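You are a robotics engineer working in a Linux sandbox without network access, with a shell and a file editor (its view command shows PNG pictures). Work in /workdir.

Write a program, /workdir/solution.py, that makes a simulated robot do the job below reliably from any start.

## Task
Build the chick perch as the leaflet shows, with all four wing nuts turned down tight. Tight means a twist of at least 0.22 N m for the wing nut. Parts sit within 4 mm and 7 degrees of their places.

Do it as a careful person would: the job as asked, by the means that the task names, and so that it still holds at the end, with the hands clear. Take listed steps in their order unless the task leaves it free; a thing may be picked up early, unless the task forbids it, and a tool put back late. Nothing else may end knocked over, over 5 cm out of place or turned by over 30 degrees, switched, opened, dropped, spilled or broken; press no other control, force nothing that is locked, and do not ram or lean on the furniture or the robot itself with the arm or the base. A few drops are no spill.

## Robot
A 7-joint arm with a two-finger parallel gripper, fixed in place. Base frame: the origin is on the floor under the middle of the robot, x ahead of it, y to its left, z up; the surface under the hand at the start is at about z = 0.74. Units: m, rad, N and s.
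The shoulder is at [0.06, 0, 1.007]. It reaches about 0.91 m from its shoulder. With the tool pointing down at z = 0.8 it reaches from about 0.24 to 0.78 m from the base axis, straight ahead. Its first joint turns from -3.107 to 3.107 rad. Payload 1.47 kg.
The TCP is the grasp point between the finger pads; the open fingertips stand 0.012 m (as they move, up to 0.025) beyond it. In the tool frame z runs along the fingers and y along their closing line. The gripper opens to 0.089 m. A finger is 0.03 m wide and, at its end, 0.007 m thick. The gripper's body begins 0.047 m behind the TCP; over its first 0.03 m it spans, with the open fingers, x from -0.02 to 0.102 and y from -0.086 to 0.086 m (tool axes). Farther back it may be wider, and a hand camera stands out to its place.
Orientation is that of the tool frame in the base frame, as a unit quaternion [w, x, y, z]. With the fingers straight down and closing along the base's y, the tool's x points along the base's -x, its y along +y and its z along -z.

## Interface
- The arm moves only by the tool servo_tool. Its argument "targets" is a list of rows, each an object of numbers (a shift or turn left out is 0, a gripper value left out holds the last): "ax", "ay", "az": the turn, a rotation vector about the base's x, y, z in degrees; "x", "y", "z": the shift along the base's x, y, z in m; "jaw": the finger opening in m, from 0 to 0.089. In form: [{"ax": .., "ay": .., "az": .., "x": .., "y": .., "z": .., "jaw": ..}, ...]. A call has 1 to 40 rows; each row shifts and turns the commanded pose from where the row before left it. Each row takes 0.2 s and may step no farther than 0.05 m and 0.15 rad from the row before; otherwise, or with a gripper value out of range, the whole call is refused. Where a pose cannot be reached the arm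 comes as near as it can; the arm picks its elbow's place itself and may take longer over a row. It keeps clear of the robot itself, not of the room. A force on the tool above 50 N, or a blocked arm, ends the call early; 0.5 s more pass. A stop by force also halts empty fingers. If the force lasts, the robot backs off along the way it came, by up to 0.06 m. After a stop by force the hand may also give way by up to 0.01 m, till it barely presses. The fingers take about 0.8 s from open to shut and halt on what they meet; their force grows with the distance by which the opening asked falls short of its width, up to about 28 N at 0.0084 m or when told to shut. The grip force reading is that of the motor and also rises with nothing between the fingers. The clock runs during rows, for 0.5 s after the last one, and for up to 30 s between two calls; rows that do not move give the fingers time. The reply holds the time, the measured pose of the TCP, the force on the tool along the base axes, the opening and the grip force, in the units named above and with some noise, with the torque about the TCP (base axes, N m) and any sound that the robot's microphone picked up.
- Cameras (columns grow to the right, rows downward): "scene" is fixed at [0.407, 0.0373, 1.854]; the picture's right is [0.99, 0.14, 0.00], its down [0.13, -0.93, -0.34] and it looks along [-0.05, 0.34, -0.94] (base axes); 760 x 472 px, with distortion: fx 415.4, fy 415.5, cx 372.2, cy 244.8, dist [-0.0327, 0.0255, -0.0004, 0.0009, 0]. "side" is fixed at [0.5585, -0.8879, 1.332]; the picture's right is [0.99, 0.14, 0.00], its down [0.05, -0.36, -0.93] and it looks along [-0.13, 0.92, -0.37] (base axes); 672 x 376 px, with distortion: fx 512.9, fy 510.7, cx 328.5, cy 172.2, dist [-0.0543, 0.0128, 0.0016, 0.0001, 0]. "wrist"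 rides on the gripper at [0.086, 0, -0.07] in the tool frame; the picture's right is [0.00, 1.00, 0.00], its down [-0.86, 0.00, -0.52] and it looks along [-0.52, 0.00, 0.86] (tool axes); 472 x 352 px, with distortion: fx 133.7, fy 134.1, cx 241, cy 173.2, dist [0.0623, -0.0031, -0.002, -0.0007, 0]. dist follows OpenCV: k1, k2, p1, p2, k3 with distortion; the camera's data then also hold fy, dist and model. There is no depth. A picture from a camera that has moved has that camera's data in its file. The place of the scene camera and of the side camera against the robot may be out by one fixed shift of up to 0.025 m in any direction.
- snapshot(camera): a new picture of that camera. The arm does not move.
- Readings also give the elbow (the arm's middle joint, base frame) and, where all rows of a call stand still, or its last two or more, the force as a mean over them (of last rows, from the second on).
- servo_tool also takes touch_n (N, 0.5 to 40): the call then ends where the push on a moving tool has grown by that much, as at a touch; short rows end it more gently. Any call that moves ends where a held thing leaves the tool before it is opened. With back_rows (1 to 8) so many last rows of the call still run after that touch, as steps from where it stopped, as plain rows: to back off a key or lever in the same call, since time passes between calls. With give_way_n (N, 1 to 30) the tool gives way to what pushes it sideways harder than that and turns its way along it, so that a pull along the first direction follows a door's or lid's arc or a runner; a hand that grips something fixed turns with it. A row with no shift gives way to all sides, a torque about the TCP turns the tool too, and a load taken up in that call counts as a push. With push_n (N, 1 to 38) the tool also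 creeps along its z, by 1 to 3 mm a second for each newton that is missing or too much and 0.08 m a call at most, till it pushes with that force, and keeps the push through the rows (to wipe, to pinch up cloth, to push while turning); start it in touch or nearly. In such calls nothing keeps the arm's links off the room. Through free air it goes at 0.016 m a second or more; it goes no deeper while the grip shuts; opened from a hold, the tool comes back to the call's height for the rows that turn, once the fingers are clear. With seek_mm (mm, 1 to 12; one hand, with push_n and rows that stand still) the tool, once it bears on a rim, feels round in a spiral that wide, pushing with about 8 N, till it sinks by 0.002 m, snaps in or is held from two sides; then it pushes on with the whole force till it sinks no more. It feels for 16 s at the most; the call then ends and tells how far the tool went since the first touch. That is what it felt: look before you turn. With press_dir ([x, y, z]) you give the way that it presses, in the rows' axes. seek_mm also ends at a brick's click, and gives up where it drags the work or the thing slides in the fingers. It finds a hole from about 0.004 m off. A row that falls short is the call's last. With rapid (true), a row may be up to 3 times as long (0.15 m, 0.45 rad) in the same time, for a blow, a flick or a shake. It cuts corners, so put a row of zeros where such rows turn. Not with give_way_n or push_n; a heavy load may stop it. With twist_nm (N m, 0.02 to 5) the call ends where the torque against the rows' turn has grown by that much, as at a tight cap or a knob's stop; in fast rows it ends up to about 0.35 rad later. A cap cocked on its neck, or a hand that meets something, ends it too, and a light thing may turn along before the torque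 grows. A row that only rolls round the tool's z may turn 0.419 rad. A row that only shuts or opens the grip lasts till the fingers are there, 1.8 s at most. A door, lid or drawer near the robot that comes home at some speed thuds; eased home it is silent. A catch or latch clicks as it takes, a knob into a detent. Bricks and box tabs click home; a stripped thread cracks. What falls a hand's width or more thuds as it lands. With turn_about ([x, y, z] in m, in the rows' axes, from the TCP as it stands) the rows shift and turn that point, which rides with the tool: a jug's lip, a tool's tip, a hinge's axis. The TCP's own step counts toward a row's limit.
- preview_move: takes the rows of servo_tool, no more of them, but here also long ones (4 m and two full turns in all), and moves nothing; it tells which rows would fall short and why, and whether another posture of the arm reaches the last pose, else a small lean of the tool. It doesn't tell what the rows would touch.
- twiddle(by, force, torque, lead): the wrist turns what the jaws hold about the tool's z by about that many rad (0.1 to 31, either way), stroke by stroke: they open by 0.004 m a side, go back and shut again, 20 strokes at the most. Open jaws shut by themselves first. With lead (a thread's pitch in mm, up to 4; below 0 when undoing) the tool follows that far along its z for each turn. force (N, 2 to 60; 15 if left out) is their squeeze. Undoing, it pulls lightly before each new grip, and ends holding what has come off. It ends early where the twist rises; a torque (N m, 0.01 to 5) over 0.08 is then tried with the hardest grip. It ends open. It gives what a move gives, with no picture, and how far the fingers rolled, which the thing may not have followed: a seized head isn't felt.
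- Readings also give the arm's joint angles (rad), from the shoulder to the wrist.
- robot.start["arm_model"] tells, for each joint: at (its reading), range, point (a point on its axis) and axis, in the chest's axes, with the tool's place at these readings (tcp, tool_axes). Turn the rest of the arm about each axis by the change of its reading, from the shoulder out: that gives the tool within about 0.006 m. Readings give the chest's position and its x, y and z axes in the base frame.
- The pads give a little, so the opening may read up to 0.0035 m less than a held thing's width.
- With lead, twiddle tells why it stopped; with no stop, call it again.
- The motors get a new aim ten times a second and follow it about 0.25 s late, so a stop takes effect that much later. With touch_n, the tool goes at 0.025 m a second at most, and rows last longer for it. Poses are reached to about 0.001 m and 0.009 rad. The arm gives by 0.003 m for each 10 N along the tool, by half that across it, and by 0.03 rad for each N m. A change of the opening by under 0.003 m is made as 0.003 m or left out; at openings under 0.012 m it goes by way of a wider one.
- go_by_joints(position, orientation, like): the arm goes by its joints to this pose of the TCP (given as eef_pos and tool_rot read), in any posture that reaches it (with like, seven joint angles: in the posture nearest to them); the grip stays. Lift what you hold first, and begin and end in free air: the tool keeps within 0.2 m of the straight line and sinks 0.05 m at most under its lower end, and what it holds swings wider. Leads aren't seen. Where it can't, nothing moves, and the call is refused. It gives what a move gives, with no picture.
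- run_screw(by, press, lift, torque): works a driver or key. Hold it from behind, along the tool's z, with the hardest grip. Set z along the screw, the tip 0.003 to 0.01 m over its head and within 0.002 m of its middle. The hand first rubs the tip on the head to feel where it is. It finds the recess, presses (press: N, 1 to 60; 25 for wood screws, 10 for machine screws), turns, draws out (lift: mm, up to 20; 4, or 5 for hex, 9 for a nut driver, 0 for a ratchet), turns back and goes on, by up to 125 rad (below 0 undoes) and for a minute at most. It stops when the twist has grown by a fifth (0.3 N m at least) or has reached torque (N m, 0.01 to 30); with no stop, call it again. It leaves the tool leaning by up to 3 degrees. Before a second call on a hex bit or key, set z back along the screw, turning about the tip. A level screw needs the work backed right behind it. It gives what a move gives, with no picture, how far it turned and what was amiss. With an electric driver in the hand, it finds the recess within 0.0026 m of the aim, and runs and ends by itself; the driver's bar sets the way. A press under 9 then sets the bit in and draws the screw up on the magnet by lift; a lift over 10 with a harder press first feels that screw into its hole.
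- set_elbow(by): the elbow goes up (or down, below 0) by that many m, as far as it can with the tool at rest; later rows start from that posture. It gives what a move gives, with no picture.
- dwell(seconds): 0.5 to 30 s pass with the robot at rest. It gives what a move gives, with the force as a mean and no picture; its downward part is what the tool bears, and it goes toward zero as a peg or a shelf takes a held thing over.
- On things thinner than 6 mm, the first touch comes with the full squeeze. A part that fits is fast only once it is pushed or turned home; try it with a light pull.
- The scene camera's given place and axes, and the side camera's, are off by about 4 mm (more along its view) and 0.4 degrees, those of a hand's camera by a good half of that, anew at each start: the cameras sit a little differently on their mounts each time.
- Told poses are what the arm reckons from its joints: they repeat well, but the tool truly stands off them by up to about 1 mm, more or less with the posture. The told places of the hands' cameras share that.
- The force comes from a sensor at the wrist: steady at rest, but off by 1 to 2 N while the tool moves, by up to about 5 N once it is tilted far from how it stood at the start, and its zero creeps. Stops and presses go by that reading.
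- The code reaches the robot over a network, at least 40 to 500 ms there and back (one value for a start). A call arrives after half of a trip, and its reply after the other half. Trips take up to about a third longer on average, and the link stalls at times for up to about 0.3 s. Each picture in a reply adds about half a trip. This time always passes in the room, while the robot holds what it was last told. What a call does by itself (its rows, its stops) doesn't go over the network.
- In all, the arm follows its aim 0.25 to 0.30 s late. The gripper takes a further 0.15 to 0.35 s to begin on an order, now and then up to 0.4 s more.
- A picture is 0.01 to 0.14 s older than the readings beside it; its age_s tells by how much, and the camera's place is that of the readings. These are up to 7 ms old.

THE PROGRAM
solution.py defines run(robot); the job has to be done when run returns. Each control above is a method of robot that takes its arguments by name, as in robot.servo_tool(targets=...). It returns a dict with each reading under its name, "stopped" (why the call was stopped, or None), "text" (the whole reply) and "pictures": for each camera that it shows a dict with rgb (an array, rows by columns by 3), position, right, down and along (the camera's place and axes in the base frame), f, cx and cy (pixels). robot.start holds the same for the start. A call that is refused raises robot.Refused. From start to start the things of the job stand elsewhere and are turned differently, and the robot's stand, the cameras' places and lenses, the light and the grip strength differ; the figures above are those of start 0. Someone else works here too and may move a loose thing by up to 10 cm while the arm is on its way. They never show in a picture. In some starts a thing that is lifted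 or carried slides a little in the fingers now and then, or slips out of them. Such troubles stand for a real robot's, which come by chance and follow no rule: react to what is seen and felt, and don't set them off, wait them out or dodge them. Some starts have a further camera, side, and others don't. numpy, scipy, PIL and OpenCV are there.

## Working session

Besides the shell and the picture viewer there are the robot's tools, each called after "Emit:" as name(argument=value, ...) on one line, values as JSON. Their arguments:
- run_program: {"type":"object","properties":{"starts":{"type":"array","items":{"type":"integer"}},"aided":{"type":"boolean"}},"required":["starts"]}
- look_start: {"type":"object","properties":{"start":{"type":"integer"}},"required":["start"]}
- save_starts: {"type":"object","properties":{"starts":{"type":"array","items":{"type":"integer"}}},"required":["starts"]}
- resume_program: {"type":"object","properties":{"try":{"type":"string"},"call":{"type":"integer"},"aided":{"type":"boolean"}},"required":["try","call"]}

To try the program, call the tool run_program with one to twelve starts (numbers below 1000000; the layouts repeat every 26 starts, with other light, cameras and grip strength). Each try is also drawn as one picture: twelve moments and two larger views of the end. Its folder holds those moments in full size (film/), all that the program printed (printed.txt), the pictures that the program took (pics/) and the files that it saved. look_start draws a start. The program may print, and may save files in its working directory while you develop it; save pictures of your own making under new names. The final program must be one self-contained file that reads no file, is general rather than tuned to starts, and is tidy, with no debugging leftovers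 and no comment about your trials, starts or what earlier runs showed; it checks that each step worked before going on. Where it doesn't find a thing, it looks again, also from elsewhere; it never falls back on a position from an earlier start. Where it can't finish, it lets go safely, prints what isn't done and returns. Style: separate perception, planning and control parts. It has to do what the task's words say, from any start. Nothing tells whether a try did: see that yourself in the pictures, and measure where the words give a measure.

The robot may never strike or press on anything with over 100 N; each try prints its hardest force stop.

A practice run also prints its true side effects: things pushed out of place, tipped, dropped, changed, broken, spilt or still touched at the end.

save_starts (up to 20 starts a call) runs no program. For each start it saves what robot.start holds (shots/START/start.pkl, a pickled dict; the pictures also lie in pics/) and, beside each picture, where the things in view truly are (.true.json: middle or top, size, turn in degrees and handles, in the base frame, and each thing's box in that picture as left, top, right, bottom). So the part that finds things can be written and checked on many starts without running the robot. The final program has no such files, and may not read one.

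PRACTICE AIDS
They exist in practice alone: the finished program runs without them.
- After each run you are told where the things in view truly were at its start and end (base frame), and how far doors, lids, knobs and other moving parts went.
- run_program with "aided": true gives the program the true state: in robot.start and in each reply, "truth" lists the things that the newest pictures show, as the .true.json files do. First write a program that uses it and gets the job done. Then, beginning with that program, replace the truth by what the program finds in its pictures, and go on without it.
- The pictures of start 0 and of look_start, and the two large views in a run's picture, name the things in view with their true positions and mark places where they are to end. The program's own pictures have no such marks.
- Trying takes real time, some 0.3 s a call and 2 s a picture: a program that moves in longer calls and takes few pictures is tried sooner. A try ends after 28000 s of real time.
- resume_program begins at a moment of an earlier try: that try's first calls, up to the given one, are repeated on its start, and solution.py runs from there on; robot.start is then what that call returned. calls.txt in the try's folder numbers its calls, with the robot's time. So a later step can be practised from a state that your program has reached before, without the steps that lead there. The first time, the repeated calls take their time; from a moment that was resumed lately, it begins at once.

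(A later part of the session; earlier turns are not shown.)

```bash
cd /workdir/dev; cat src/g_job.py src/f_control.py
```

```text
# ======================================================================================
# The job
# ======================================================================================

SURE, LIKELY = 0.33, 0.15               # scores of a search that end a hunt at once, and that will do at its end
BASE_MATCH = 0.45


class Worker:
    """Finds, fetches and carries parts; what it holds rides on the tool at self.grip."""

    def __init__(self, robot):
        self.arm, self.scene = Arm(robot), Scene()
        self.held, self.grip, self.width = None, None, None

    # ---------------------------------------------------------------- moving

    def outline(self):
        """Points on the hand and on what it holds, in the tool frame."""
        hand = hand_skin(round(self.arm.gap, 3))
        return np.vstack([hand, apply(self.grip, self.held.shape.skin)]) if self.held else hand

    def obstacles(self):
        return self.scene.without(self.held)

    def go(self, goal, roughly=False):
        """Takes the tool to a pose by a clear way; roughly means that as near as the arm gets will do."""
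        arm = self.arm
        for _ in range(3):
            by = route(self.scene, arm.aim, goal) if self.held and self.held.shape not in RAILS else ()
            free = arm.follow(*travel(arm.aim, goal, self.outline(), self.obstacles(), bool(self.held), by))
            self.check_hold()
            if not free or norm(arm.force) > 7:
                raise Setback("the arm has met something")
            arm.raise_elbow()
            if (abs(step_between(arm.tool, goal)) < 6 * SLACK).all():
                return
        if not roughly:
            raise Setback("the arm does not get to its goal")

    def open_to(self, opening):
        """Sets the empty fingers, after rising to where they have room for it."""
        arm = self.arm
        if abs(opening - arm.gap) > 0.003:
            sweep = np.vstack([hand_skin(round(gap, 3)) for gap in np.linspace(arm.gap, opening, 3)])
            tool = clear_above(arm.aim, sweep, self.obstacles())
            if tool[2, 3] > arm.aim[2, 3] + 0.005:
                arm.follow([tool])
            arm.send([opening])

    def withdraw(self):
        self.go(within_reach([0.38, azimuth(place_of(self.arm.tool)), HIGH, 0, 0, 0]))

    def check_hold(self):
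        """Raises a setback if what was held has left the fingers, or has turned over in them."""
        arm, thing = self.arm, self.held
        if thing is None:
            return
        thing.pose = arm.tool @ self.grip
        if arm.gap < self.width - 0.004:
            arm.send([STILL] * 3)
        if arm.gap < 0.002:
            self.held = None
            thing.pose = standing(*thing.place[:2], yaw_of(thing.pose), min(thing.place[2], TABLE + thing.shape.radius))
            thing.lose()
            raise Slip(f"the {thing.shape.name} slipped out of the fingers")
        if abs(arm.gap - self.width) > 0.004:
            self.width, thing.astray = arm.gap, True
            raise Setback(f"the {thing.shape.name} has shifted in the fingers")

    # ---------------------------------------------------------------- looking

    def look_from(self, eye):
        """A view from as near to eye as the camera gets."""
        if not self.held:
            self.open_to(WIDE_OPEN)
            if abs(self.arm.joints[2]) > 0.8:           # the upper arm has wound itself round
                self.withdraw()
                self.arm.unwind()
        tool = viewpoint(eye, self.outline(), self.obstacles())
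        if tool is not None:
            self.go(tool, roughly=True)
        return self.arm.look()

    def look_about(self, point, size):
        """Views of the table round a point, from above and from four sides, for a thing of some size."""
        bearings = azimuth(point) + np.arange(4) * np.pi / 2
        eyes = point[:2] + np.vstack([np.zeros(2), (0.1 + 0.3 * size) * np.c_[np.cos(bearings), np.sin(bearings)]])
        tops = [thing.top for thing in self.scene.built if norm((thing.place - point)[:2]) < thing.shape.radius + 0.05]
        return [self.look_from(np.r_[eye, max([TABLE + 0.19 + 0.4 * size, *np.add(tops, 0.09)])]) for eye in eyes]

    def look_round(self, radius=0.42):
        """Views of the whole table from high above."""
        bearings = np.arange(-40, 111, 30) * DEG
        views = []
        for bearing in bearings[::1 if azimuth(place_of(self.arm.tool)) < bearings.mean() else -1]:
            self.go(from_polar([radius, bearing, HIGH, 0, 0, -30 * DEG]), roughly=True)
            views.append(self.arm.look())
        return views

    def survey(self):
        """Finds the table, the base and all the parts, and learns the camera's true mount from the base."""
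        arm = self.arm
        arm.unwind()
        views = []
        for radius in (0.42, 0.5, 0.35):
            views += self.look_round(radius)
            scene = Scene.from_overview(views)
            if scene.complete:
                break
        if scene.base is None:
            raise Setback("the base is not to be seen")
        self.scene, close = scene, []
        for roll, tilt in ((-140, 0), (-70, 0), (0, 25), (70, 0), (140, 0)):
            self.go(hand_down(scene.base.place + 0.2 * UP, azimuth(scene.base.place) + roll * DEG, tilt * DEG))
            close.append(arm.look())
        close += [self.look_from(eye) for eye in survey_eyes(scene)]
        pose, score = fit(BASE, scene.base.pose, close, [], (0.01, 0.01, 0.001, 0, 0, 0.05), (5, 4, 3, 2, 1.5, 1.5),
                          calibrate=True)
        if score < BASE_MATCH:
            raise Setback("the base is not where it seemed to be")
        scene.move_base(pose)
        arm.mount = inv(close[0].told) @ close[0].camera
        for view in views:
            view.camera = view.told @ arm.mount
        scene.take_stock(views + close)

    def hunt(self, thing, points):
        """Searches for a lost thing round one point after another."""
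        best = Sighting(None, 0.0)
        for point in points:
            for _ in range(2):
                found = self.scene.search(thing, self.look_about(point, thing.shape.radius), point)
                point, before = apply(found.pose, thing.shape.middle), point
                if found.score < 0.1 or norm((point - before)[:2]) < 0.05:
                    break
            best = best_of([best, found])
            if best.score > SURE:
                break
        if best.score < LIKELY:
            raise Setback(f"the {thing.shape.name} is not to be seen")
        thing.pose, thing.lost = best.pose, False

    def locate(self, thing):
        """Checks from close by where a loose thing and its neighbours are, hunting for any that is gone."""
        scene = self.scene
        for _ in range(3):
            if thing.lost:
                self.hunt(thing, hunting_grounds(scene, thing.middle))
            view = self.look_from(np.r_[thing.middle[:2], thing.top + 0.115 + 0.9 * thing.shape.radius])
            scene.check(thing, view)
            for other in scene.gone_from(view):
                other.lose()
                with suppress(Setback):
                    self.hunt(other, [other.middle])
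            if not thing.lost:
                return view
        raise Setback(f"the {thing.shape.name} is not where it seemed to be")

    def sight_base(self, views, about):
        """Brings the base's pose up to date, most exactly round a point."""
        scene = self.scene
        attempt = partial(fit, BASE, scene.base.pose, views, scene.known(scene.base), pivot=shift(*about))
        found = attempt((0.002, 0.002, 0.0006, 0, 0, 0.012))
        if found.score < 0.7:
            found = best_of([found, attempt((0.01, 0.01, 0.0006, 0, 0, 0.05), (12, 8, 5, 3, 2, 1.5))])
        if found.score < BASE_MATCH:
            raise BaseMoved("the base has moved")
        scene.move_base(found.pose)

    def sight_held(self, view, slide=0.003):
        """Brings the held thing's pose in the hand up to date."""
        self.check_hold()
        self.held.pose = refined_in_hand(self.held.shape, self.held.pose, view, self.scene.known(self.held), slide)
        self.grip = inv(view.tool) @ self.held.pose

    # ---------------------------------------------------------------- taking and letting go

    def take(self, thing, grasp, view):
        """Picks a thing up by a grasp that was planned from a view."""
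        arm, others = self.arm, self.scene.known(thing)
        way = way_out(grasp.tool)
        way *= (thing.top + (0.024 if thing.astray else 0.008) - apply(grasp.tool, hand_skin(grasp.opening))[:, 2].min()) / way[2]
        self.open_to(grasp.opening)
        self.go(within_reach(to_polar(shift(*way) @ grasp.tool)))
        views, before = [view, arm.look()], thing.pose
        thing.pose = refined(thing.shape, before, views, others).pose
        if not shows(thing, views[-1], others):
            thing.pose = before
            thing.lose()
            raise Setback(f"the {thing.shape.name} is no longer where it was")
        goal = thing.pose @ inv(before) @ grasp.tool
        arm.settle(shift(*way * (arm.aim[2, 3] - goal[2, 3]) / way[2]) @ goal)
        if trouble := self.clasp(thing, grasp, goal):
            thing.shunned.append(grasp.tool)
            arm.send([grasp.opening])
            arm.feel(way, 8, 0.005)
            raise Setback(trouble)

    def clasp(self, thing, grasp, goal):
        """Brings the open fingers to their goal, shuts them and lifts; gives what went wrong, or None."""
        arm, name = self.arm, thing.shape.name
        if not any(arm.feel_to(goal, 4, 0.003) for _ in range(2)) and arm.height > goal[2, 3] + 0.002:
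            return f"the hand met something on its way to the {name}"
        arm.send([0.0])
        if not max(0.002, grasp.width - 0.005) < arm.gap < grasp.width + 0.003:
            return f"the fingers did not close well on the {name}"
        miss = apply(inv(arm.tool), place_of(goal))         # the pads make up for it only along their closing line
        self.held, self.width, self.grip = thing, arm.gap, shift(miss[0], 0, miss[2]) @ grasp.grip
        for _ in range(2):
            lifted = arm.feel_to(shift(z=0.025) @ goal, 8, 0.005)
            self.check_hold()
            if lifted:
                return None
        self.held = None
        return f"the {name} is stuck"

    def let_go(self):
        """Opens the fingers a little and draws them off the thing."""
        arm, thing = self.arm, self.held
        thing.pose, self.held = arm.tool @ self.grip, None
        arm.send([arm.gap + 2 * SPARES[1] + 0.001])
        rise = thing.top + 0.012 - apply(arm.tool, self.outline())[:, 2].min()
        arm.feel(np.clip(rise, 0.005, 0.06) * way_out(arm.tool), 5, 0.005)

    def hover(self, pose, point=(0, 0, 0), lift=0.0):
        """Lifts the held thing a little and sets it over a pose, most exactly at a point of it."""
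        arm = self.arm
        tool = pose @ inv(self.grip)
        tool[2, 3] = arm.aim[2, 3] + lift
        if lift:
            arm.follow([shift(z=lift) @ arm.aim], [tool])
        arm.settle(tool)
        lever = apply(self.grip, point)
        arm.settle(shift(*((tool - arm.tool)[:2, :3] @ lever)) @ tool)

    def set_down(self):
        """Leaves the held thing on a free part of the table, as upright as the grip allows."""
        arm, thing = self.arm, self.held
        for poses in resting_poses(thing.shape, free_spot(self.scene, thing)):
            seat = seating(self.grip, self.width, [shift(z=0.002) @ pose for pose in poses], self.scene.known(thing))
            if seat is not None:
                break
        else:
            raise Setback(f"there is no room to set the {thing.shape.name} down")
        seat = shift(z=-0.002) @ seat
        self.go(shift(z=0.02) @ seat @ inv(self.grip))
        self.sight_held(arm.look())
        self.hover(seat)
        arm.lower_to((seat @ inv(self.grip))[2, 3] - 0.008, 2, 0.0015)
        self.check_hold()
        self.let_go()
        thing.pose = plainest(thing.shape, seat)
        if lean_of(seat) < RIGHTING * DEG:
            thing.pose = standing(*thing.middle[:2], yaw_of(seat))
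        thing.shunned.clear()

    def drag_out(self, thing):
        """Slides a thing that the fingers cannot get round into the open."""
        arm, plan = self.arm, drag(self.scene, thing)
        thing.shunned.clear()
        if plan is None:
            thing.lose()
            raise Setback(f"the {thing.shape.name} cannot be got at")
        tool, way, pressing = plan
        self.open_to(0.0)
        self.go(way_in(tool)[0])
        if arm.feel_to(way_in(tool)[-1], 4, 0.004):
            touched = not arm.lower_to(tool[2, 3] - 0.005 * pressing, 2, 0.0015)
            if touched:
                arm.send([np.r_[(-1 if pressing else 2) * GRID * UP, 0, 0, 0]])
            arm.feel(way, 10, 0.004)
        for pose in way_in(arm.aim)[::-3]:
            arm.feel_to(pose, 8, 0.005)
        thing.pose = shift(*way) @ thing.pose
        thing.lose()

    def fetch(self, shape, seats, rise):
        """Picks up the handiest loose part of a kind; one that has fallen or is hard to get at is first put right."""
        scene = self.scene

        def effort(thing):
            grasp = direct_grasp(thing, seats, scene.known(thing), rise)
            return (10 if grasp is None else grasp.cost) - 30 * thing.astray + 7 * thing.tries

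        thing = min(scene.loose(shape), key=effort)
        thing.tries += 1
        for _ in range(5):
            view = self.locate(thing)
            if grasp := direct_grasp(thing, seats, scene.known(thing), rise):
                return self.take(thing, grasp, view)
            if grasp := rough_grasp(thing, free_spot(scene, thing), scene.known(thing)):
                self.take(thing, grasp, view)
                self.set_down()
            else:
                self.drag_out(thing)
        raise Setback(f"the {shape.name} cannot be taken squarely")

    def recover(self, setback):
        """Gets clear of the work after a setback, and leaves what is held in a safe place."""
        arm = self.arm
        with suppress(Setback):
            arm.feel(0.04 * UP, 6, 0.004)
            self.check_hold()
            if self.held:
                self.set_down()
        if thing := self.held:
            with suppress(Setback):
                arm.lower_to(TABLE, 3, 0.004)
                self.let_go()
            thing.lose()
        with suppress(Setback):
            self.withdraw()
            if not self.held:
                arm.unwind()
            if isinstance(setback, BaseMoved):
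                self.scene.find_base(self.look_round())


# ======================================================================================
# Control
# ======================================================================================

SLACK = np.repeat([0.0006, 0.33 * DEG], 3)      # the arm stands at most this far from its commanded pose
STILL = np.zeros(6)
HIGH = 1.09                             # a height of the tool that is clear of everything


class Setback(Exception):
    """A step did not work out this time."""


class Slip(Setback):
    """What was held has left the fingers."""


class BaseMoved(Setback):
    """The base is no longer where it was seen."""


class Arm:
    """The arm, its gripper and its camera. tool is the measured pose and aim the commanded one."""

    def __init__(self, robot):
        self.robot = robot
        self.mount = np.eye(4)
        self.note(robot.start)

    def call(self, control, **arguments):
        try:
            return getattr(self.robot, control)(**arguments)
        except self.robot.Refused as refusal:
            raise Setback(f"the robot refused a move ({refusal})") from refusal

    def note(self, reply, aim=None):
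        w, x, y, z = reply["tool_rot"]
        self.tool = shift(*reply["eef_pos"])
        self.tool[:3, :3] = Rotation.from_quat([x, y, z, w]).as_matrix()
        self.aim = self.tool if aim is None else stepped(self.tool, np.clip(step_between(self.tool, aim), -SLACK, SLACK))
        self.gap = reply["finger_gap"]
        self.force = np.array(reply.get("mean force", reply["contact_force"]))
        self.torque = np.array(reply["wrist_torque"])
        self.joints = np.array(reply["joint angles"])
        self.stopped = bool(reply["stopped"])

    @property
    def height(self):
        return self.tool[2, 3]

    def send(self, rows, **options):
        """Runs rows, each a step or an opening of the fingers; False if something stopped them."""
        for first in range(0, len(rows), 40):
            targets, aim = [], self.aim
            for row in rows[first:first + 40]:
                if np.ndim(row):
                    targets.append(dict(zip(("x", "y", "z", "ax", "ay", "az"), (row * np.repeat([1, 1 / DEG], 3)).tolist())))
                    aim = stepped(aim, row)
                else:
                    targets.append({"jaw": float(min(row, WIDE_OPEN))})
            self.note(self.call("servo_tool", targets=targets, **options), aim)
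            if self.stopped:
                return False
        return True

    def follow(self, *legs):
        """Goes through lists of poses, with a pause at the end of each."""
        rows, last = [], self.aim
        for poses in legs:
            for goal in poses:
                for pose in line(last, goal):
                    rows.append(step_between(last, pose))
                    last = pose
            rows += [STILL] * 2
        return self.send(rows)

    def settle(self, goal):
        """Closes what small gap is left to a goal."""
        for _ in range(2):
            step = step_between(self.aim, goal)
            if (abs(step) > SLACK / 3).any():
                self.send([*pieces(step, 0.015, 0.06), STILL])

    def feel(self, way, touch, pace=0.002):
        """Moves straight along way until the push has grown by touch; False if it did."""
        return self.send(pieces(np.r_[way, 0, 0, 0], pace), touch_n=touch)

    def feel_to(self, goal, touch, pace=0.002):
        return self.feel(place_of(goal) - place_of(self.aim), touch, pace)

    def lower_to(self, height, touch, pace=0.002):
        return self.feel(min(height - self.aim[2, 3], 0) * UP, touch, pace)

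    def rolling(self, angle, pace=0.4):
        """The rows that roll a downward tool, anticlockwise from above."""
        return pieces(np.r_[0, 0, 0, angle * UP], swing=pace)

    def unwind(self):
        """Goes from a high pose to one in the posture that has the elbow up and the wrist unrolled."""
        self.send([*pieces(np.r_[max(0.0, HIGH - self.height) * UP, 0, 0, 0]), WIDE_OPEN])
        bearing = azimuth(place_of(self.tool))
        goal = from_polar([0.4, bearing, HIGH, 0, 0, 0])
        x, y, z, w = Rotation.from_matrix(goal[:3, :3]).as_quat()
        with suppress(Setback):
            self.note(self.call("go_by_joints", position=place_of(goal).tolist(), orientation=[w, x, y, z],
                                like=[bearing, -0.2, 0, 1.9, 0, 1.4, 0]))

    def raise_elbow(self):
        """Brings an elbow that has drifted sideways back over the arm."""
        if abs(self.joints[2]) > 0.5:
            with suppress(Setback):
                self.note(self.call("set_elbow", by=0.1), self.aim)

    def look(self):
        return View(self.call("snapshot", camera="wrist")["pictures"]["wrist"], self.tool, self.gap, self.mount)
```

```bash
cd /workdir/dev; cat src/c_perception.py
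```

```text
# ======================================================================================
# Perception
# ======================================================================================

Sighting = namedtuple("Sighting", "pose score")
LEAST_MATCH = 0.2                       # the share of its outline that a thing must show


def best_of(sightings):
    return max(sightings, key=lambda sighting: sighting.score)


def ramp(values, zero, one):
    return np.clip((values - zero) / (one - zero), 0, 1)


def sample(image, pixels, how=cv2.INTER_LINEAR):
    pixels = pixels.astype(np.float32)
    return cv2.remap(image, pixels[..., 0], pixels[..., 1], how, borderMode=cv2.BORDER_CONSTANT)


class View:
    """One picture of the hand's camera; mount corrects the camera's told place."""

    BODY_ROW = 268                      # below this row the gripper's body fills the picture

    def __init__(self, picture, tool, gap, mount):
        self.image = cv2.GaussianBlur(np.asarray(picture["rgb"], np.float32), (0, 0), 0.6)
        self.focal = np.array([picture["f"], picture["fy"]])
        self.centre = np.array([picture["cx"], picture["cy"]])
        self.dist = np.array(picture["dist"], float)
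        axes = np.stack([picture["right"], picture["down"], picture["along"]], 1)
        self.told = shift(*picture["position"])
        self.told[:3, :3] = Rotation.from_matrix(axes).as_matrix()
        self.camera = self.told @ mount
        self.tool, self.gap = tool, gap
        self.free = self.beside_hand(gap)
        self.colour, self.cues = self.read_colours()

    def project(self, points, camera=None):
        camera = self.camera if camera is None else camera
        local = (points - place_of(camera)) @ camera[:3, :3]
        x, y = (local[..., axis] / np.maximum(local[..., 2], 1e-3) for axis in (0, 1))
        k1, k2, p1, p2 = self.dist[:4]
        square = np.minimum(x * x + y * y, 6)
        gain = 1 + k1 * square + k2 * square ** 2
        return np.stack([x * gain + 2 * p1 * x * y + p2 * (square + 2 * x * x),
                         y * gain + 2 * p2 * x * y + p1 * (square + 2 * y * y)], -1) * self.focal + self.centre

    def rays(self):
        """The direction in which each pixel looks."""
        pixels = np.indices(self.free.shape)[::-1].reshape(2, -1).T
        flat = cv2.undistortPoints(((pixels - self.centre) / self.focal)[:, None], np.eye(3), self.dist)[:, 0]
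        rays = np.c_[flat, np.ones(len(flat))] @ self.camera[:3, :3].T
        return rays / norm(rays, axis=1, keepdims=True)

    def beside_hand(self, gap):
        """1 where the picture shows the room and 0 where it shows the hand."""
        hand = np.zeros(self.image.shape[:2], np.uint8)
        for solid in finger_solids(gap):
            corners = self.project(apply(self.tool, skin(solid, 0.02)))
            cv2.fillConvexPoly(hand, cv2.convexHull(np.round(corners).astype(np.int32)), 1)
        hand[self.BODY_ROW:], hand[:3], hand[:, :3], hand[:, -3:] = 1, 1, 1, 1
        return 1 - cv2.dilate(hand, np.ones((5, 5), np.uint8))

    def beside(self, things):
        """1 where the picture shows neither the hand nor any of the things."""
        free = self.free.copy()
        for thing in things:
            for points in thing.shape.skins:
                local = apply(inv(self.camera) @ thing.pose, points)
                local = local[norm(local[:, :2], axis=1) < 2.4 * local[:, 2]]
                if len(local):
                    corners = np.round(self.project(apply(self.camera, local))).astype(np.int32)
                    cv2.fillConvexPoly(free, cv2.convexHull(corners), 0)
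        return free

    def read_colours(self):
        """Each pixel's redness, blueness and lightness against the cloth, and how much it looks like each material."""
        log = np.log(self.image + 4)
        colour = np.dstack([log[..., 0] - log[..., 1], log[..., 2] - log[..., 1], log[..., 1]])
        green = (colour[..., 0] < -0.1) & (colour[..., 1] < -0.08) & (self.image[..., 1] > 20) & (self.free > 0)
        cloth = np.median(colour[green if green.any() else self.free > 0], 0)
        red, blue, light = np.moveaxis(colour - cloth, 2, 0)
        warm = red + 0.75 * (cloth[0] + 0.35)           # the same for a paler or a deeper green
        ruddy = warm - 0.3 * light
        red = red / np.clip(1 - 1.35 * (cloth[0] + 0.33) - 0.33 * (cloth[2] - 4.2), 0.55, 1)     # for washed-out pictures
        around = cv2.medianBlur(np.uint8(40 * log[..., 1]), 21) / 40
        gleam = ramp(log[..., 1] - around, 0.25, 0.5) * ramp(blue, 0.1, 0.25)
        cues = {"cloth": ramp(red, 0.3, 0.12) * ramp(blue, 0.5, 0.35) * (1 - gleam),
                "paper": ramp(light, 0.1, 0.4) * ramp(red, 0.1, 0.25) * ramp(blue - warm, -0.35, -0.15),
                "pale": ramp(red, 0.2, 0.35) * ramp(ruddy, 0.7, 0.5) * ramp(light, -0.2, 0.3),
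                "stain": ramp(ruddy, 0.5, 0.75) * ramp(warm, 0.4, 0.55),
                "red": ramp(ruddy, 0.9, 1.3),
                "yellow": ramp(blue, -0.45, -0.8) * ramp(light, -0.1, 0.3) * ramp(red, 0.2, 0.35),
                "shine": ramp(red + light, 0.0, 1.2) * ramp(warm - 0.5 * blue, 0.5, 0.3)}
        return colour - cloth, {name: np.round(255 * cue).astype(np.uint8) for name, cue in cues.items()}

    def find_edges(self, points, tangents, reach):
        """For points on a model's edges: the picture's edge within reach pixels, its normal and its contrast."""
        pixels = self.project(points)
        along = self.project(points + 1e-4 * tangents) - pixels
        along /= norm(along, axis=1, keepdims=True) + 1e-12
        across = along[:, ::-1] * [-1, 1]
        offsets = np.arange(-reach - 1.5, reach + 1.51, 0.5)
        lines = pixels[:, None] + offsets[:, None] * across[:, None]
        profile = sum(sample(self.image, lines + side * along[:, None], cv2.INTER_CUBIC) for side in (-0.7, 0.7)) / 2
        change = profile[:, 2:] - profile[:, :-2]
        slope, offsets = norm(change, axis=2), offsets[1:-1]
        peaks = (slope[:, 1:-1] >= slope[:, :-2]) & (slope[:, 1:-1] >= slope[:, 2:])
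        best = np.argmax(peaks * slope[:, 1:-1] * np.exp(-0.5 * (offsets[1:-1] / reach) ** 2), 1) + 1
        rows = np.arange(len(points))
        before, top, after = (slope[rows, best + step] for step in (-1, 0, 1))
        found = offsets[best] + np.clip(0.25 * (after - before) / np.maximum(2 * top - before - after, 1e-6), -1, 1)
        found += 0.15 * np.sign(change[rows, best].sum(1))          # blur spreads the brighter side
        contrast = top * peaks[rows, best - 1] / (norm(profile[rows, best + 1], axis=1) + 60)
        return pixels + found[:, None] * across, across, contrast


def from_above(views, cue, height, xs, ys, things=(), slant=1.8):
    """A cue mapped onto a level plane, and where it was seen: the hand and the things given hide it.

    Each spot is taken from the views that look most steeply down on it.
    """
    total, weights = np.zeros((2, len(ys), len(xs)), np.float32)
    for view in views:
        eye = place_of(view.camera) - height * UP
        columns, rows = (np.flatnonzero(abs(axis - at) < slant * eye[2]) for axis, at in ((xs, eye[0]), (ys, eye[1])))
        if len(columns) and len(rows):
            x, y = np.meshgrid(xs[columns], ys[rows])
            pixels = view.project(np.dstack([x, y, 0 * x + height]))
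            square = (x - eye[0]) ** 2 + (y - eye[1]) ** 2 + eye[2] ** 2
            weight = sample(view.beside(things), pixels, cv2.INTER_NEAREST) * (eye[2] ** 2 / square) ** 6 / square
            total[np.ix_(rows, columns)] += weight * sample(view.cues[cue], pixels) / 255
            weights[np.ix_(rows, columns)] += weight
    return total / np.maximum(weights, 1e-9), np.float32(weights > 0)


def spot(shape, views, middle, span, things=(), foot=TABLE, cell=0.002, most=1):
    """The places within span of middle that look most like a standing shape, the likeliest first."""
    margin = int((shape.radius + 0.018) / cell)
    steps = np.arange(-int(span / cell) - margin, int(span / cell) + margin + 1) * cell
    xs, ys = middle[0] + steps, middle[1] + steps
    maps = {patch[:2]: from_above(views, patch.cue.split()[-1], foot + patch.height, xs, ys, things) for patch in shape.patches}
    x, y = np.meshgrid(*[np.arange(-margin, margin + 1) * cell] * 2)
    best, yaws = np.zeros((2, len(steps) - 2 * margin, len(steps) - 2 * margin))
    for yaw in np.arange(0, max(shape.period, 1e-6), np.clip(2.5 * cell / shape.radius, 2 * DEG, 12 * DEG)):
        along, across = x * np.cos(yaw) + y * np.sin(yaw), y * np.cos(yaw) - x * np.sin(yaw)
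        score = 1
        for patch in shape.patches:
            region = patch.region(along, across).astype(np.float32)
            cue, seen = (cv2.matchTemplate(layer, region / region.sum(), cv2.TM_CCORR) for layer in maps[patch[:2]])
            share = cue / np.maximum(seen, 0.6)
            score = score * (1 - share - 0.3 * ramp(seen, 0.5, 0) if patch.cue.startswith("no ") else share).clip(0)
        yaws[score > best] = yaw
        best = np.maximum(best, score)
    sightings = []
    smooth = cv2.GaussianBlur(best, (0, 0), 1.5)
    rows, columns = np.nonzero(smooth == ndimage.maximum_filter(smooth, int(0.015 / cell) | 1))
    for index in np.argsort(-smooth[rows, columns])[:most]:
        row, column = rows[index], columns[index]
        pose = standing(xs[column + margin], ys[row + margin], yaws[row, column], foot)
        sightings.append(Sighting(pose, best[max(row - 1, 0):row + 2, max(column - 1, 0):column + 2].max()))
    return sightings


def cast(solid, start, way):
    """How many times way rays go from start till they enter a solid (infinite if never), and across which axis."""
    way = np.where(abs(way) < 1e-9, 1e-9, way)
    near, far = (solid.middle - solid.half - start) / way, (solid.middle + solid.half - start) / way
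    enter, leave = np.minimum(near, far), np.maximum(near, far)
    if solid.round:
        offset, square = (start - solid.middle)[..., :2], (way[:, :2] ** 2).sum(1)
        closest = -(offset * way[:, :2]).sum(1) / square
        miss = ((offset + closest[:, None] * way[:, :2]) ** 2).sum(1)
        half = np.sqrt(np.maximum(solid.half[0] ** 2 - miss, 0) / square)
        enter[:, :2], leave[:, :2] = (closest - half)[:, None], (closest + half)[:, None]
    entry = enter.max(1).clip(0)
    return np.where(entry < leave.min(1), entry, np.inf), enter.argmax(1)


def hidden(points, eye, things):
    """Which of the points cannot be seen from eye for the things in between."""
    covered = np.zeros(len(points), bool)
    for shape, pose in things:
        start = apply(inv(pose), points)
        for solid in shape.solids:
            covered |= cast(solid, start, apply(inv(pose), eye) - start)[0] < 1
    return covered


def match_edges(shape, pose, view, others, reach):
    """The shape's edge points that show in a view, with the picture's edges next to them."""
    eye = place_of(view.camera)
    outline = shape.outline(apply(inv(pose), eye))
    points = apply(pose, outline[:, :3])
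    tangents, outward = outline[:, 3:6] @ pose[:3, :3].T, outline[:, 6:] @ pose[:3, :3].T
    seen = (sample(view.free, view.project(points)[None], cv2.INTER_NEAREST)[0] > 0) & (points[:, 2] > TABLE + 0.005)
    seen &= ((points - eye) @ view.camera[:3, 2] > 0.03) & (norm((points - eye)[:, :2], axis=1) < 0.26)
    seen[seen] = ~hidden((points + 0.001 * outward)[seen], eye, [(shape, pose), *others])
    return (points[seen], *view.find_edges(points[seen], tangents[seen], reach)) if seen.any() else None


def bare_share(thing, view, things):
    """How much of a thing's place shows the bare cloth in a view, and how much of the place is in sight."""
    eye, points = place_of(view.camera), apply(thing.pose, thing.shape.core)
    pixels = view.project(points)[None]
    seen = (sample(view.free, pixels, cv2.INTER_NEAREST)[0] > 0) & ((points - eye) @ view.camera[:3, 2] > 0.03)
    seen &= ~hidden(points, eye, nearby(thing.shape, thing.pose, things))
    return (sample(view.cues["cloth"], pixels)[0] * seen).sum() / 255 / max(seen.sum(), 1), seen.mean()


def shows(thing, view, things):
    """Whether a view bears out that a thing is at its pose: it covers the cloth there, and has edges."""
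    bare, seen = bare_share(thing, view, things)
    edges = fit(thing.shape, thing.pose, [view], things, [0.0005] * 6, (2,)).score
    return seen < 0.2 or (bare < 0.2 or thing.shape is NUT) and edges > LEAST_MATCH


def nearby(shape, pose, things):
    return [(thing.shape, thing.pose) for thing in things
            if norm((thing.place - place_of(pose))[:2]) < thing.shape.radius + shape.radius + 0.1]


def fit(shape, pose, views, things, spread, reaches=(4, 3, 2, 1.5), pivot=None, calibrate=False):
    """Moves a pose until the shape's edges lie on the pictures' edges.

    spread is how far the pose may be out, as three shifts and three turns about pivot (by default its own frame).
    Gives a Sighting, whose score is the share of the outline that was matched.
    With calibrate, the camera's mount is fitted too and the views are corrected.
    """
    pivot = pose if pivot is None else pivot
    others = nearby(shape, pose, things)
    spread = np.array([*spread, *([0.004] * 3 + [0.01] * 3 if calibrate else [])]) + 1e-7
    values, score = np.zeros(len(spread)), 0.0

    def motion(trial):
        return pivot @ nudge(trial[:6]) @ inv(pivot)

    def misses(trial, view, points, edges, normals):
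        camera = view.told @ nudge(trial[6:]) if calibrate else view.camera
        return ((view.project(apply(motion(trial), points), camera) - edges) * normals).sum(1)

    for reach in reaches:
        rows = []
        for view in views:
            match = match_edges(shape, motion(values) @ pose, view, others, reach)
            if match:
                seen = (view, apply(inv(motion(values)), match[0]), match[1], match[2])
                miss = misses(values, *seen)
                slopes = [(misses(values + step, *seen) - miss) / 1e-6 for step in 1e-6 * np.eye(len(values))]
                rows.append(np.stack([miss, match[3], *slopes], 1))
        if not rows:
            return Sighting(pose, 0.0)
        rows = np.vstack(rows)
        miss, strength, slopes = rows[:, 0], np.clip(rows[:, 1] / 0.12, 0, 1) ** 2, rows[:, 2:]
        step = np.zeros(len(values))
        for _ in range(6):
            weights = strength / (1 + ((miss + slopes @ step) / (0.35 * reach)) ** 2) ** 2
            step = -np.linalg.solve(slopes.T @ (slopes * weights[:, None]) + np.diag(spread ** -2),
                                    slopes.T @ (weights * miss) + values / spread ** 2)
        values += step
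        score = np.mean(strength * (abs(miss + slopes @ step) < 0.7))
        if calibrate:
            for view in views:
                view.camera = view.told @ nudge(values[6:])
    return Sighting(motion(values) @ pose, score)




def colour_change(colours, reference):
    return ramp(norm((colours - reference) * [1, 0.7, 0.45], axis=-1), 0.08, 0.25)


def slid(pose, views, span=0.02, cell=0.0002):
    """A rail's pose, moved along itself to where its holes show best; its long edges tell nothing of that."""
    steps, window = (np.arange(-round(size / cell), round(size / cell) + 1) * cell for size in (span + 0.01, 0.01))
    odd = np.zeros(len(steps))
    for view, hole in product(views, (-HOLE_Y, HOLE_Y)):
        x, y = np.meshgrid(hole + steps, [0, -0.0015, 0.0015, -0.008, 0.008, -0.011, 0.011])
        pixels = view.project(apply(pose, np.dstack([x, y, 0 * x + RAIL_Z])))
        colours, seen = sample(view.colour, pixels), sample(view.free, pixels, cv2.INTER_NEAREST).min(0)
        detail = norm(np.gradient(pixels[0], axis=0), axis=1) / cell / 1000
        odd += seen * detail.clip(0, 2) * colour_change(colours[:3], colours[3:].mean(0)).mean(0)
    scores = np.convolve(odd, np.clip((RAIL_HOLE - abs(window)) / 0.001, -1, 1), "valid") * cell
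    alongs = np.linspace(-span, span, len(scores))
    return pose @ shift(alongs[np.argmax(scores - 0.03 * abs(alongs))])


PLAIN = (BASE, HOLDER, PALE_RAIL, STAINED_RAIL)         # things with large faces of one colour
UNSURE = 0.35                                           # how odd a spot counts that cannot be judged
# The cue that a shape shows above some height, and the share of it that stands out; a nut mirrors what it stands on.
MARKS = {PEG: ("stain", PEG_HEAD, 1), NUT: ("shine", 0, 0.6), CUP: ("red", STUB, 1), STAINED_RAIL: ("stain", 0, 1),
         MIRROR: ("yellow", 0.086, 1), SPACER: ("pale", 0, 1), PALE_RAIL: ("pale", 0, 1)}


class Clues:
    """What a view shows that the known things do not account for."""

    def __init__(self, view, things, within_table):
        self.view, self.within_table = view, within_table
        depth, faces = self.foresee(things)
        odd = 1 - view.cues["cloth"] / 255
        for face in np.unique(faces[faces > 1]):
            colours = view.colour[faces == face]
            odd[faces == face] = np.maximum(colour_change(colours, np.median(colours, 0)), UNSURE)
        known = (ndimage.minimum_filter(faces, 3) == ndimage.maximum_filter(faces, 3)) & (faces > 0)
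        across, down = (cv2.Sobel(np.log(view.image + 25), cv2.CV_32F, *order, scale=1 / 8) for order in ((1, 0), (0, 1)))
        slopes = np.dstack([(across ** 2 - down ** 2).sum(2), 2 * (across * down).sum(2)])      # at twice their angle
        size = norm(slopes, axis=2, keepdims=True) + 1e-9
        slopes = cv2.GaussianBlur(slopes / size * ramp(np.sqrt(size), 0.02, 0.16), (0, 0), 0.7)
        self.layers = np.dstack([depth, np.where(known, odd, UNSURE), slopes]).astype(np.float32)

    def foresee(self, things):
        """For each pixel how far off the known things are, and the number of the plain face it shows (cloth: 1)."""
        eye, rays = place_of(self.view.camera), self.view.rays()
        depth = (TABLE - eye[2]) / np.minimum(rays[:, 2], -0.01)
        faces = np.where(self.within_table(eye + depth[:, None] * rays) > 0.008, 1, 0)
        for index, thing in enumerate(things):
            into, size = inv(thing.pose), np.hypot(thing.shape.radius, thing.shape.height / 2)
            near = np.flatnonzero(norm(np.cross(rays, thing.middle - eye), axis=1) < size)
            for solid in thing.shape.solids:
                entry, axis = cast(solid, apply(into, eye), rays[near] @ into[:3, :3].T)
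                first = entry < depth[near]
                depth[near[first]] = entry[first]
                faces[near[first]] = (2 + 3 * index + axis[first]) * (thing.shape in PLAIN)
        return (layer.reshape(self.view.free.shape) * self.view.free for layer in (depth, faces))

    def at(self, points):
        """For rows of points: their pixels, whether they are in sight, how odd they look and the slopes there."""
        pixels = self.view.project(points)
        layers = sample(self.layers, pixels)
        seen = norm(points - place_of(self.view.camera), axis=-1) < np.minimum(layers[..., 0] + 0.004, 0.38)
        return pixels, seen, layers[..., 1], layers[..., 2:]


def evenly(rows, count):
    return rows[np.linspace(0, len(rows) - 1, count).astype(int)]


@lru_cache(maxsize=None)
def aspects(shape, count=400):
    """Directions all round a shape, and for each the points and tangents of the edges that show from there."""
    heights, angles = np.linspace(-1, 1, count + 2)[1:-1], np.pi * (3 - 5 ** 0.5) * np.arange(count)
    directions = np.c_[np.sqrt(1 - heights ** 2)[:, None] * np.c_[np.cos(angles), np.sin(angles)], heights]
    table = []
    for eye in shape.middle + directions * (0.14 + shape.radius):
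        edges = shape.outline(eye)
        edges = edges[~hidden(edges[:, :3] + 0.001 * edges[:, 6:], eye, [(shape, np.eye(4))])]
        table.append(evenly(edges, 56)[:, :6] - np.r_[shape.middle, 0, 0, 0])
    return directions, np.array(table, np.float32)


def likeness(shape, turns, middles, clues, edges=True):
    """How well the clues bear out each of many poses, given as rotation matrices and the places of the middle."""
    cue, lowest, cover = MARKS[shape]
    back = turns.transpose(0, 2, 1)
    core, marks = (evenly(points - shape.middle, count) @ back + middles[:, None]
                   for points, count in ((shape.core, 29), (shape.skin[shape.skin[:, 2] > lowest], 13)))
    directions, table = aspects(shape)
    sums, counts = np.zeros((2, 3, len(turns)))
    for clue in clues:
        pixels, seen, _, _ = clue.at(marks)
        tests = [clue.at(core)[1:3], (seen, sample(clue.view.cues[cue], pixels) / 255)]
        if edges:
            towards = ((place_of(clue.view.camera) - middles)[:, None] @ turns)[:, 0]
            outline = table[np.argmax(towards @ directions.T, 1)]
            points = outline[..., :3] @ back + middles[:, None]
            pixels, seen, _, slopes = clue.at(points)
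            x, y = np.moveaxis(clue.view.project(points + 0.001 * outline[..., 3:] @ back) - pixels, -1, 0)
            tests.append((seen, (slopes[..., 0] * (y * y - x * x) - slopes[..., 1] * 2 * x * y) / (x * x + y * y + 1e-9)))
        for index, (seen, values) in enumerate(tests):
            sums[index] += (seen * values).mean(1)
            counts[index] += seen.mean(1)
    odd, colour, edge = sums / (counts + 0.5)
    on_table = ramp(clues[0].within_table(middles), 0, 0.03) * (norm((middles - SHOULDER)[:, :2], axis=1) < FULL_REACH)
    return ramp(odd, 0, cover) ** 2 * ramp(colour, -0.04, 0.2) * (edge + 0.1) * on_table


def guesses(shape, clues, relief, middle, span, count, random):
    """Random poses where the clues look odd: turns, middles, and whether each may lie askew."""
    steps = np.arange(-span, span, 0.003)
    spots = np.dstack([*np.meshgrid(middle[0] + steps, middle[1] + steps), np.zeros([len(steps)] * 2)])
    spots[..., 2] = relief.lack(spots) + 0.006
    pixels, seen, odd, _ = map(np.array, zip(*(clue.at(spots) for clue in clues)))
    colour = np.array([sample(clue.view.cues[MARKS[shape][0]], at) for clue, at in zip(clues, pixels)]) / 255
    odd, colour = (cv2.GaussianBlur((seen * layer).sum(0) / (seen.sum(0) + 0.5), (0, 0), blur)
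                   for layer, blur in ((odd, 0.8), (colour, 4)))
    odds = (odd ** 4 * ramp(colour, 0, 0.05)).ravel() + 1e-12
    middles = spots.reshape(-1, 3)[random.choice(len(odds), count, p=odds / odds.sum())]
    askew = random.random(count) < 0.4
    leans = np.where(askew & (random.random(count) < 0.5), np.arccos(random.uniform(-1, 1, count)),
                     random.choice(shape.leans, count))
    yaws, spins = random.uniform(0, 2 * np.pi, (2, count))
    spins *= (askew | (shape.period == 0)) & (shape.radius < 0.1)
    return Rotation.from_euler("ZXZ", np.c_[yaws, leans, spins]).as_matrix(), middles, askew


def search(shape, clues, things, middle, span, count=12000):
    """The pose near middle, lying any way on the table or on the things, that the clues bear out best.

    Random guesses are bettered step by step.
    """
    random, relief = np.random.default_rng(int(clues[0].view.image.sum())), Relief(things)
    skin = shape.skin[::len(shape.skin) // 120 + 1] - shape.middle
    levers = np.array([norm(np.delete(skin, axis, 1), axis=1).max() for axis in range(3)])

    def rated(turns, middles, askew, edges=True):
        """Lays the poses onto what is under them, and scores them."""
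        middles[:, 2] += relief.lack(skin @ turns.transpose(0, 2, 1) * [0.85, 0.85, 1] + middles[:, None]).max(1)
        return likeness(shape, turns, middles, clues, edges) * np.where(askew, 0.88, 1)

    turns, middles, askew = guesses(shape, clues, relief, middle, span, count, random)
    keep = np.argsort(-rated(turns, middles, askew, edges=False))[:count // 3]
    turns, middles, askew = turns[keep], middles[keep], askew[keep]
    scores = rated(turns, middles, askew)
    for pace, alive in zip(np.geomspace(0.006, 0.0007, 80), np.geomspace(count / 12, 40, 80).astype(int)):
        keep = np.argsort(-scores)[:alive]
        turns, middles, askew, scores = turns[keep], middles[keep], askew[keep], scores[keep]
        noise = random.normal(0, pace, (alive, 7)) * random.random((alive, 7))
        own = Rotation.from_rotvec(noise[:, :3] / levers * np.c_[askew, askew, askew | (shape.period == 0)])
        new_turns = Rotation.from_rotvec(noise[:, 3:4] / levers.max() * UP).as_matrix() @ turns @ own.as_matrix()
        new_middles = middles + np.c_[noise[:, 4:6], np.zeros(alive)] + turns[..., 0] * noise[:, 6:] * levers[1] / 0.04
        new_scores = rated(new_turns, new_middles, askew)
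        better = new_scores > scores
        turns[better], middles[better], scores[better] = new_turns[better], new_middles[better], new_scores[better]
    best = np.argmax(scores)
    pose = shift(*middles[best])
    pose[:3, :3] = turns[best]
    return Sighting(pose @ shift(*-shape.middle), scores[best])
```

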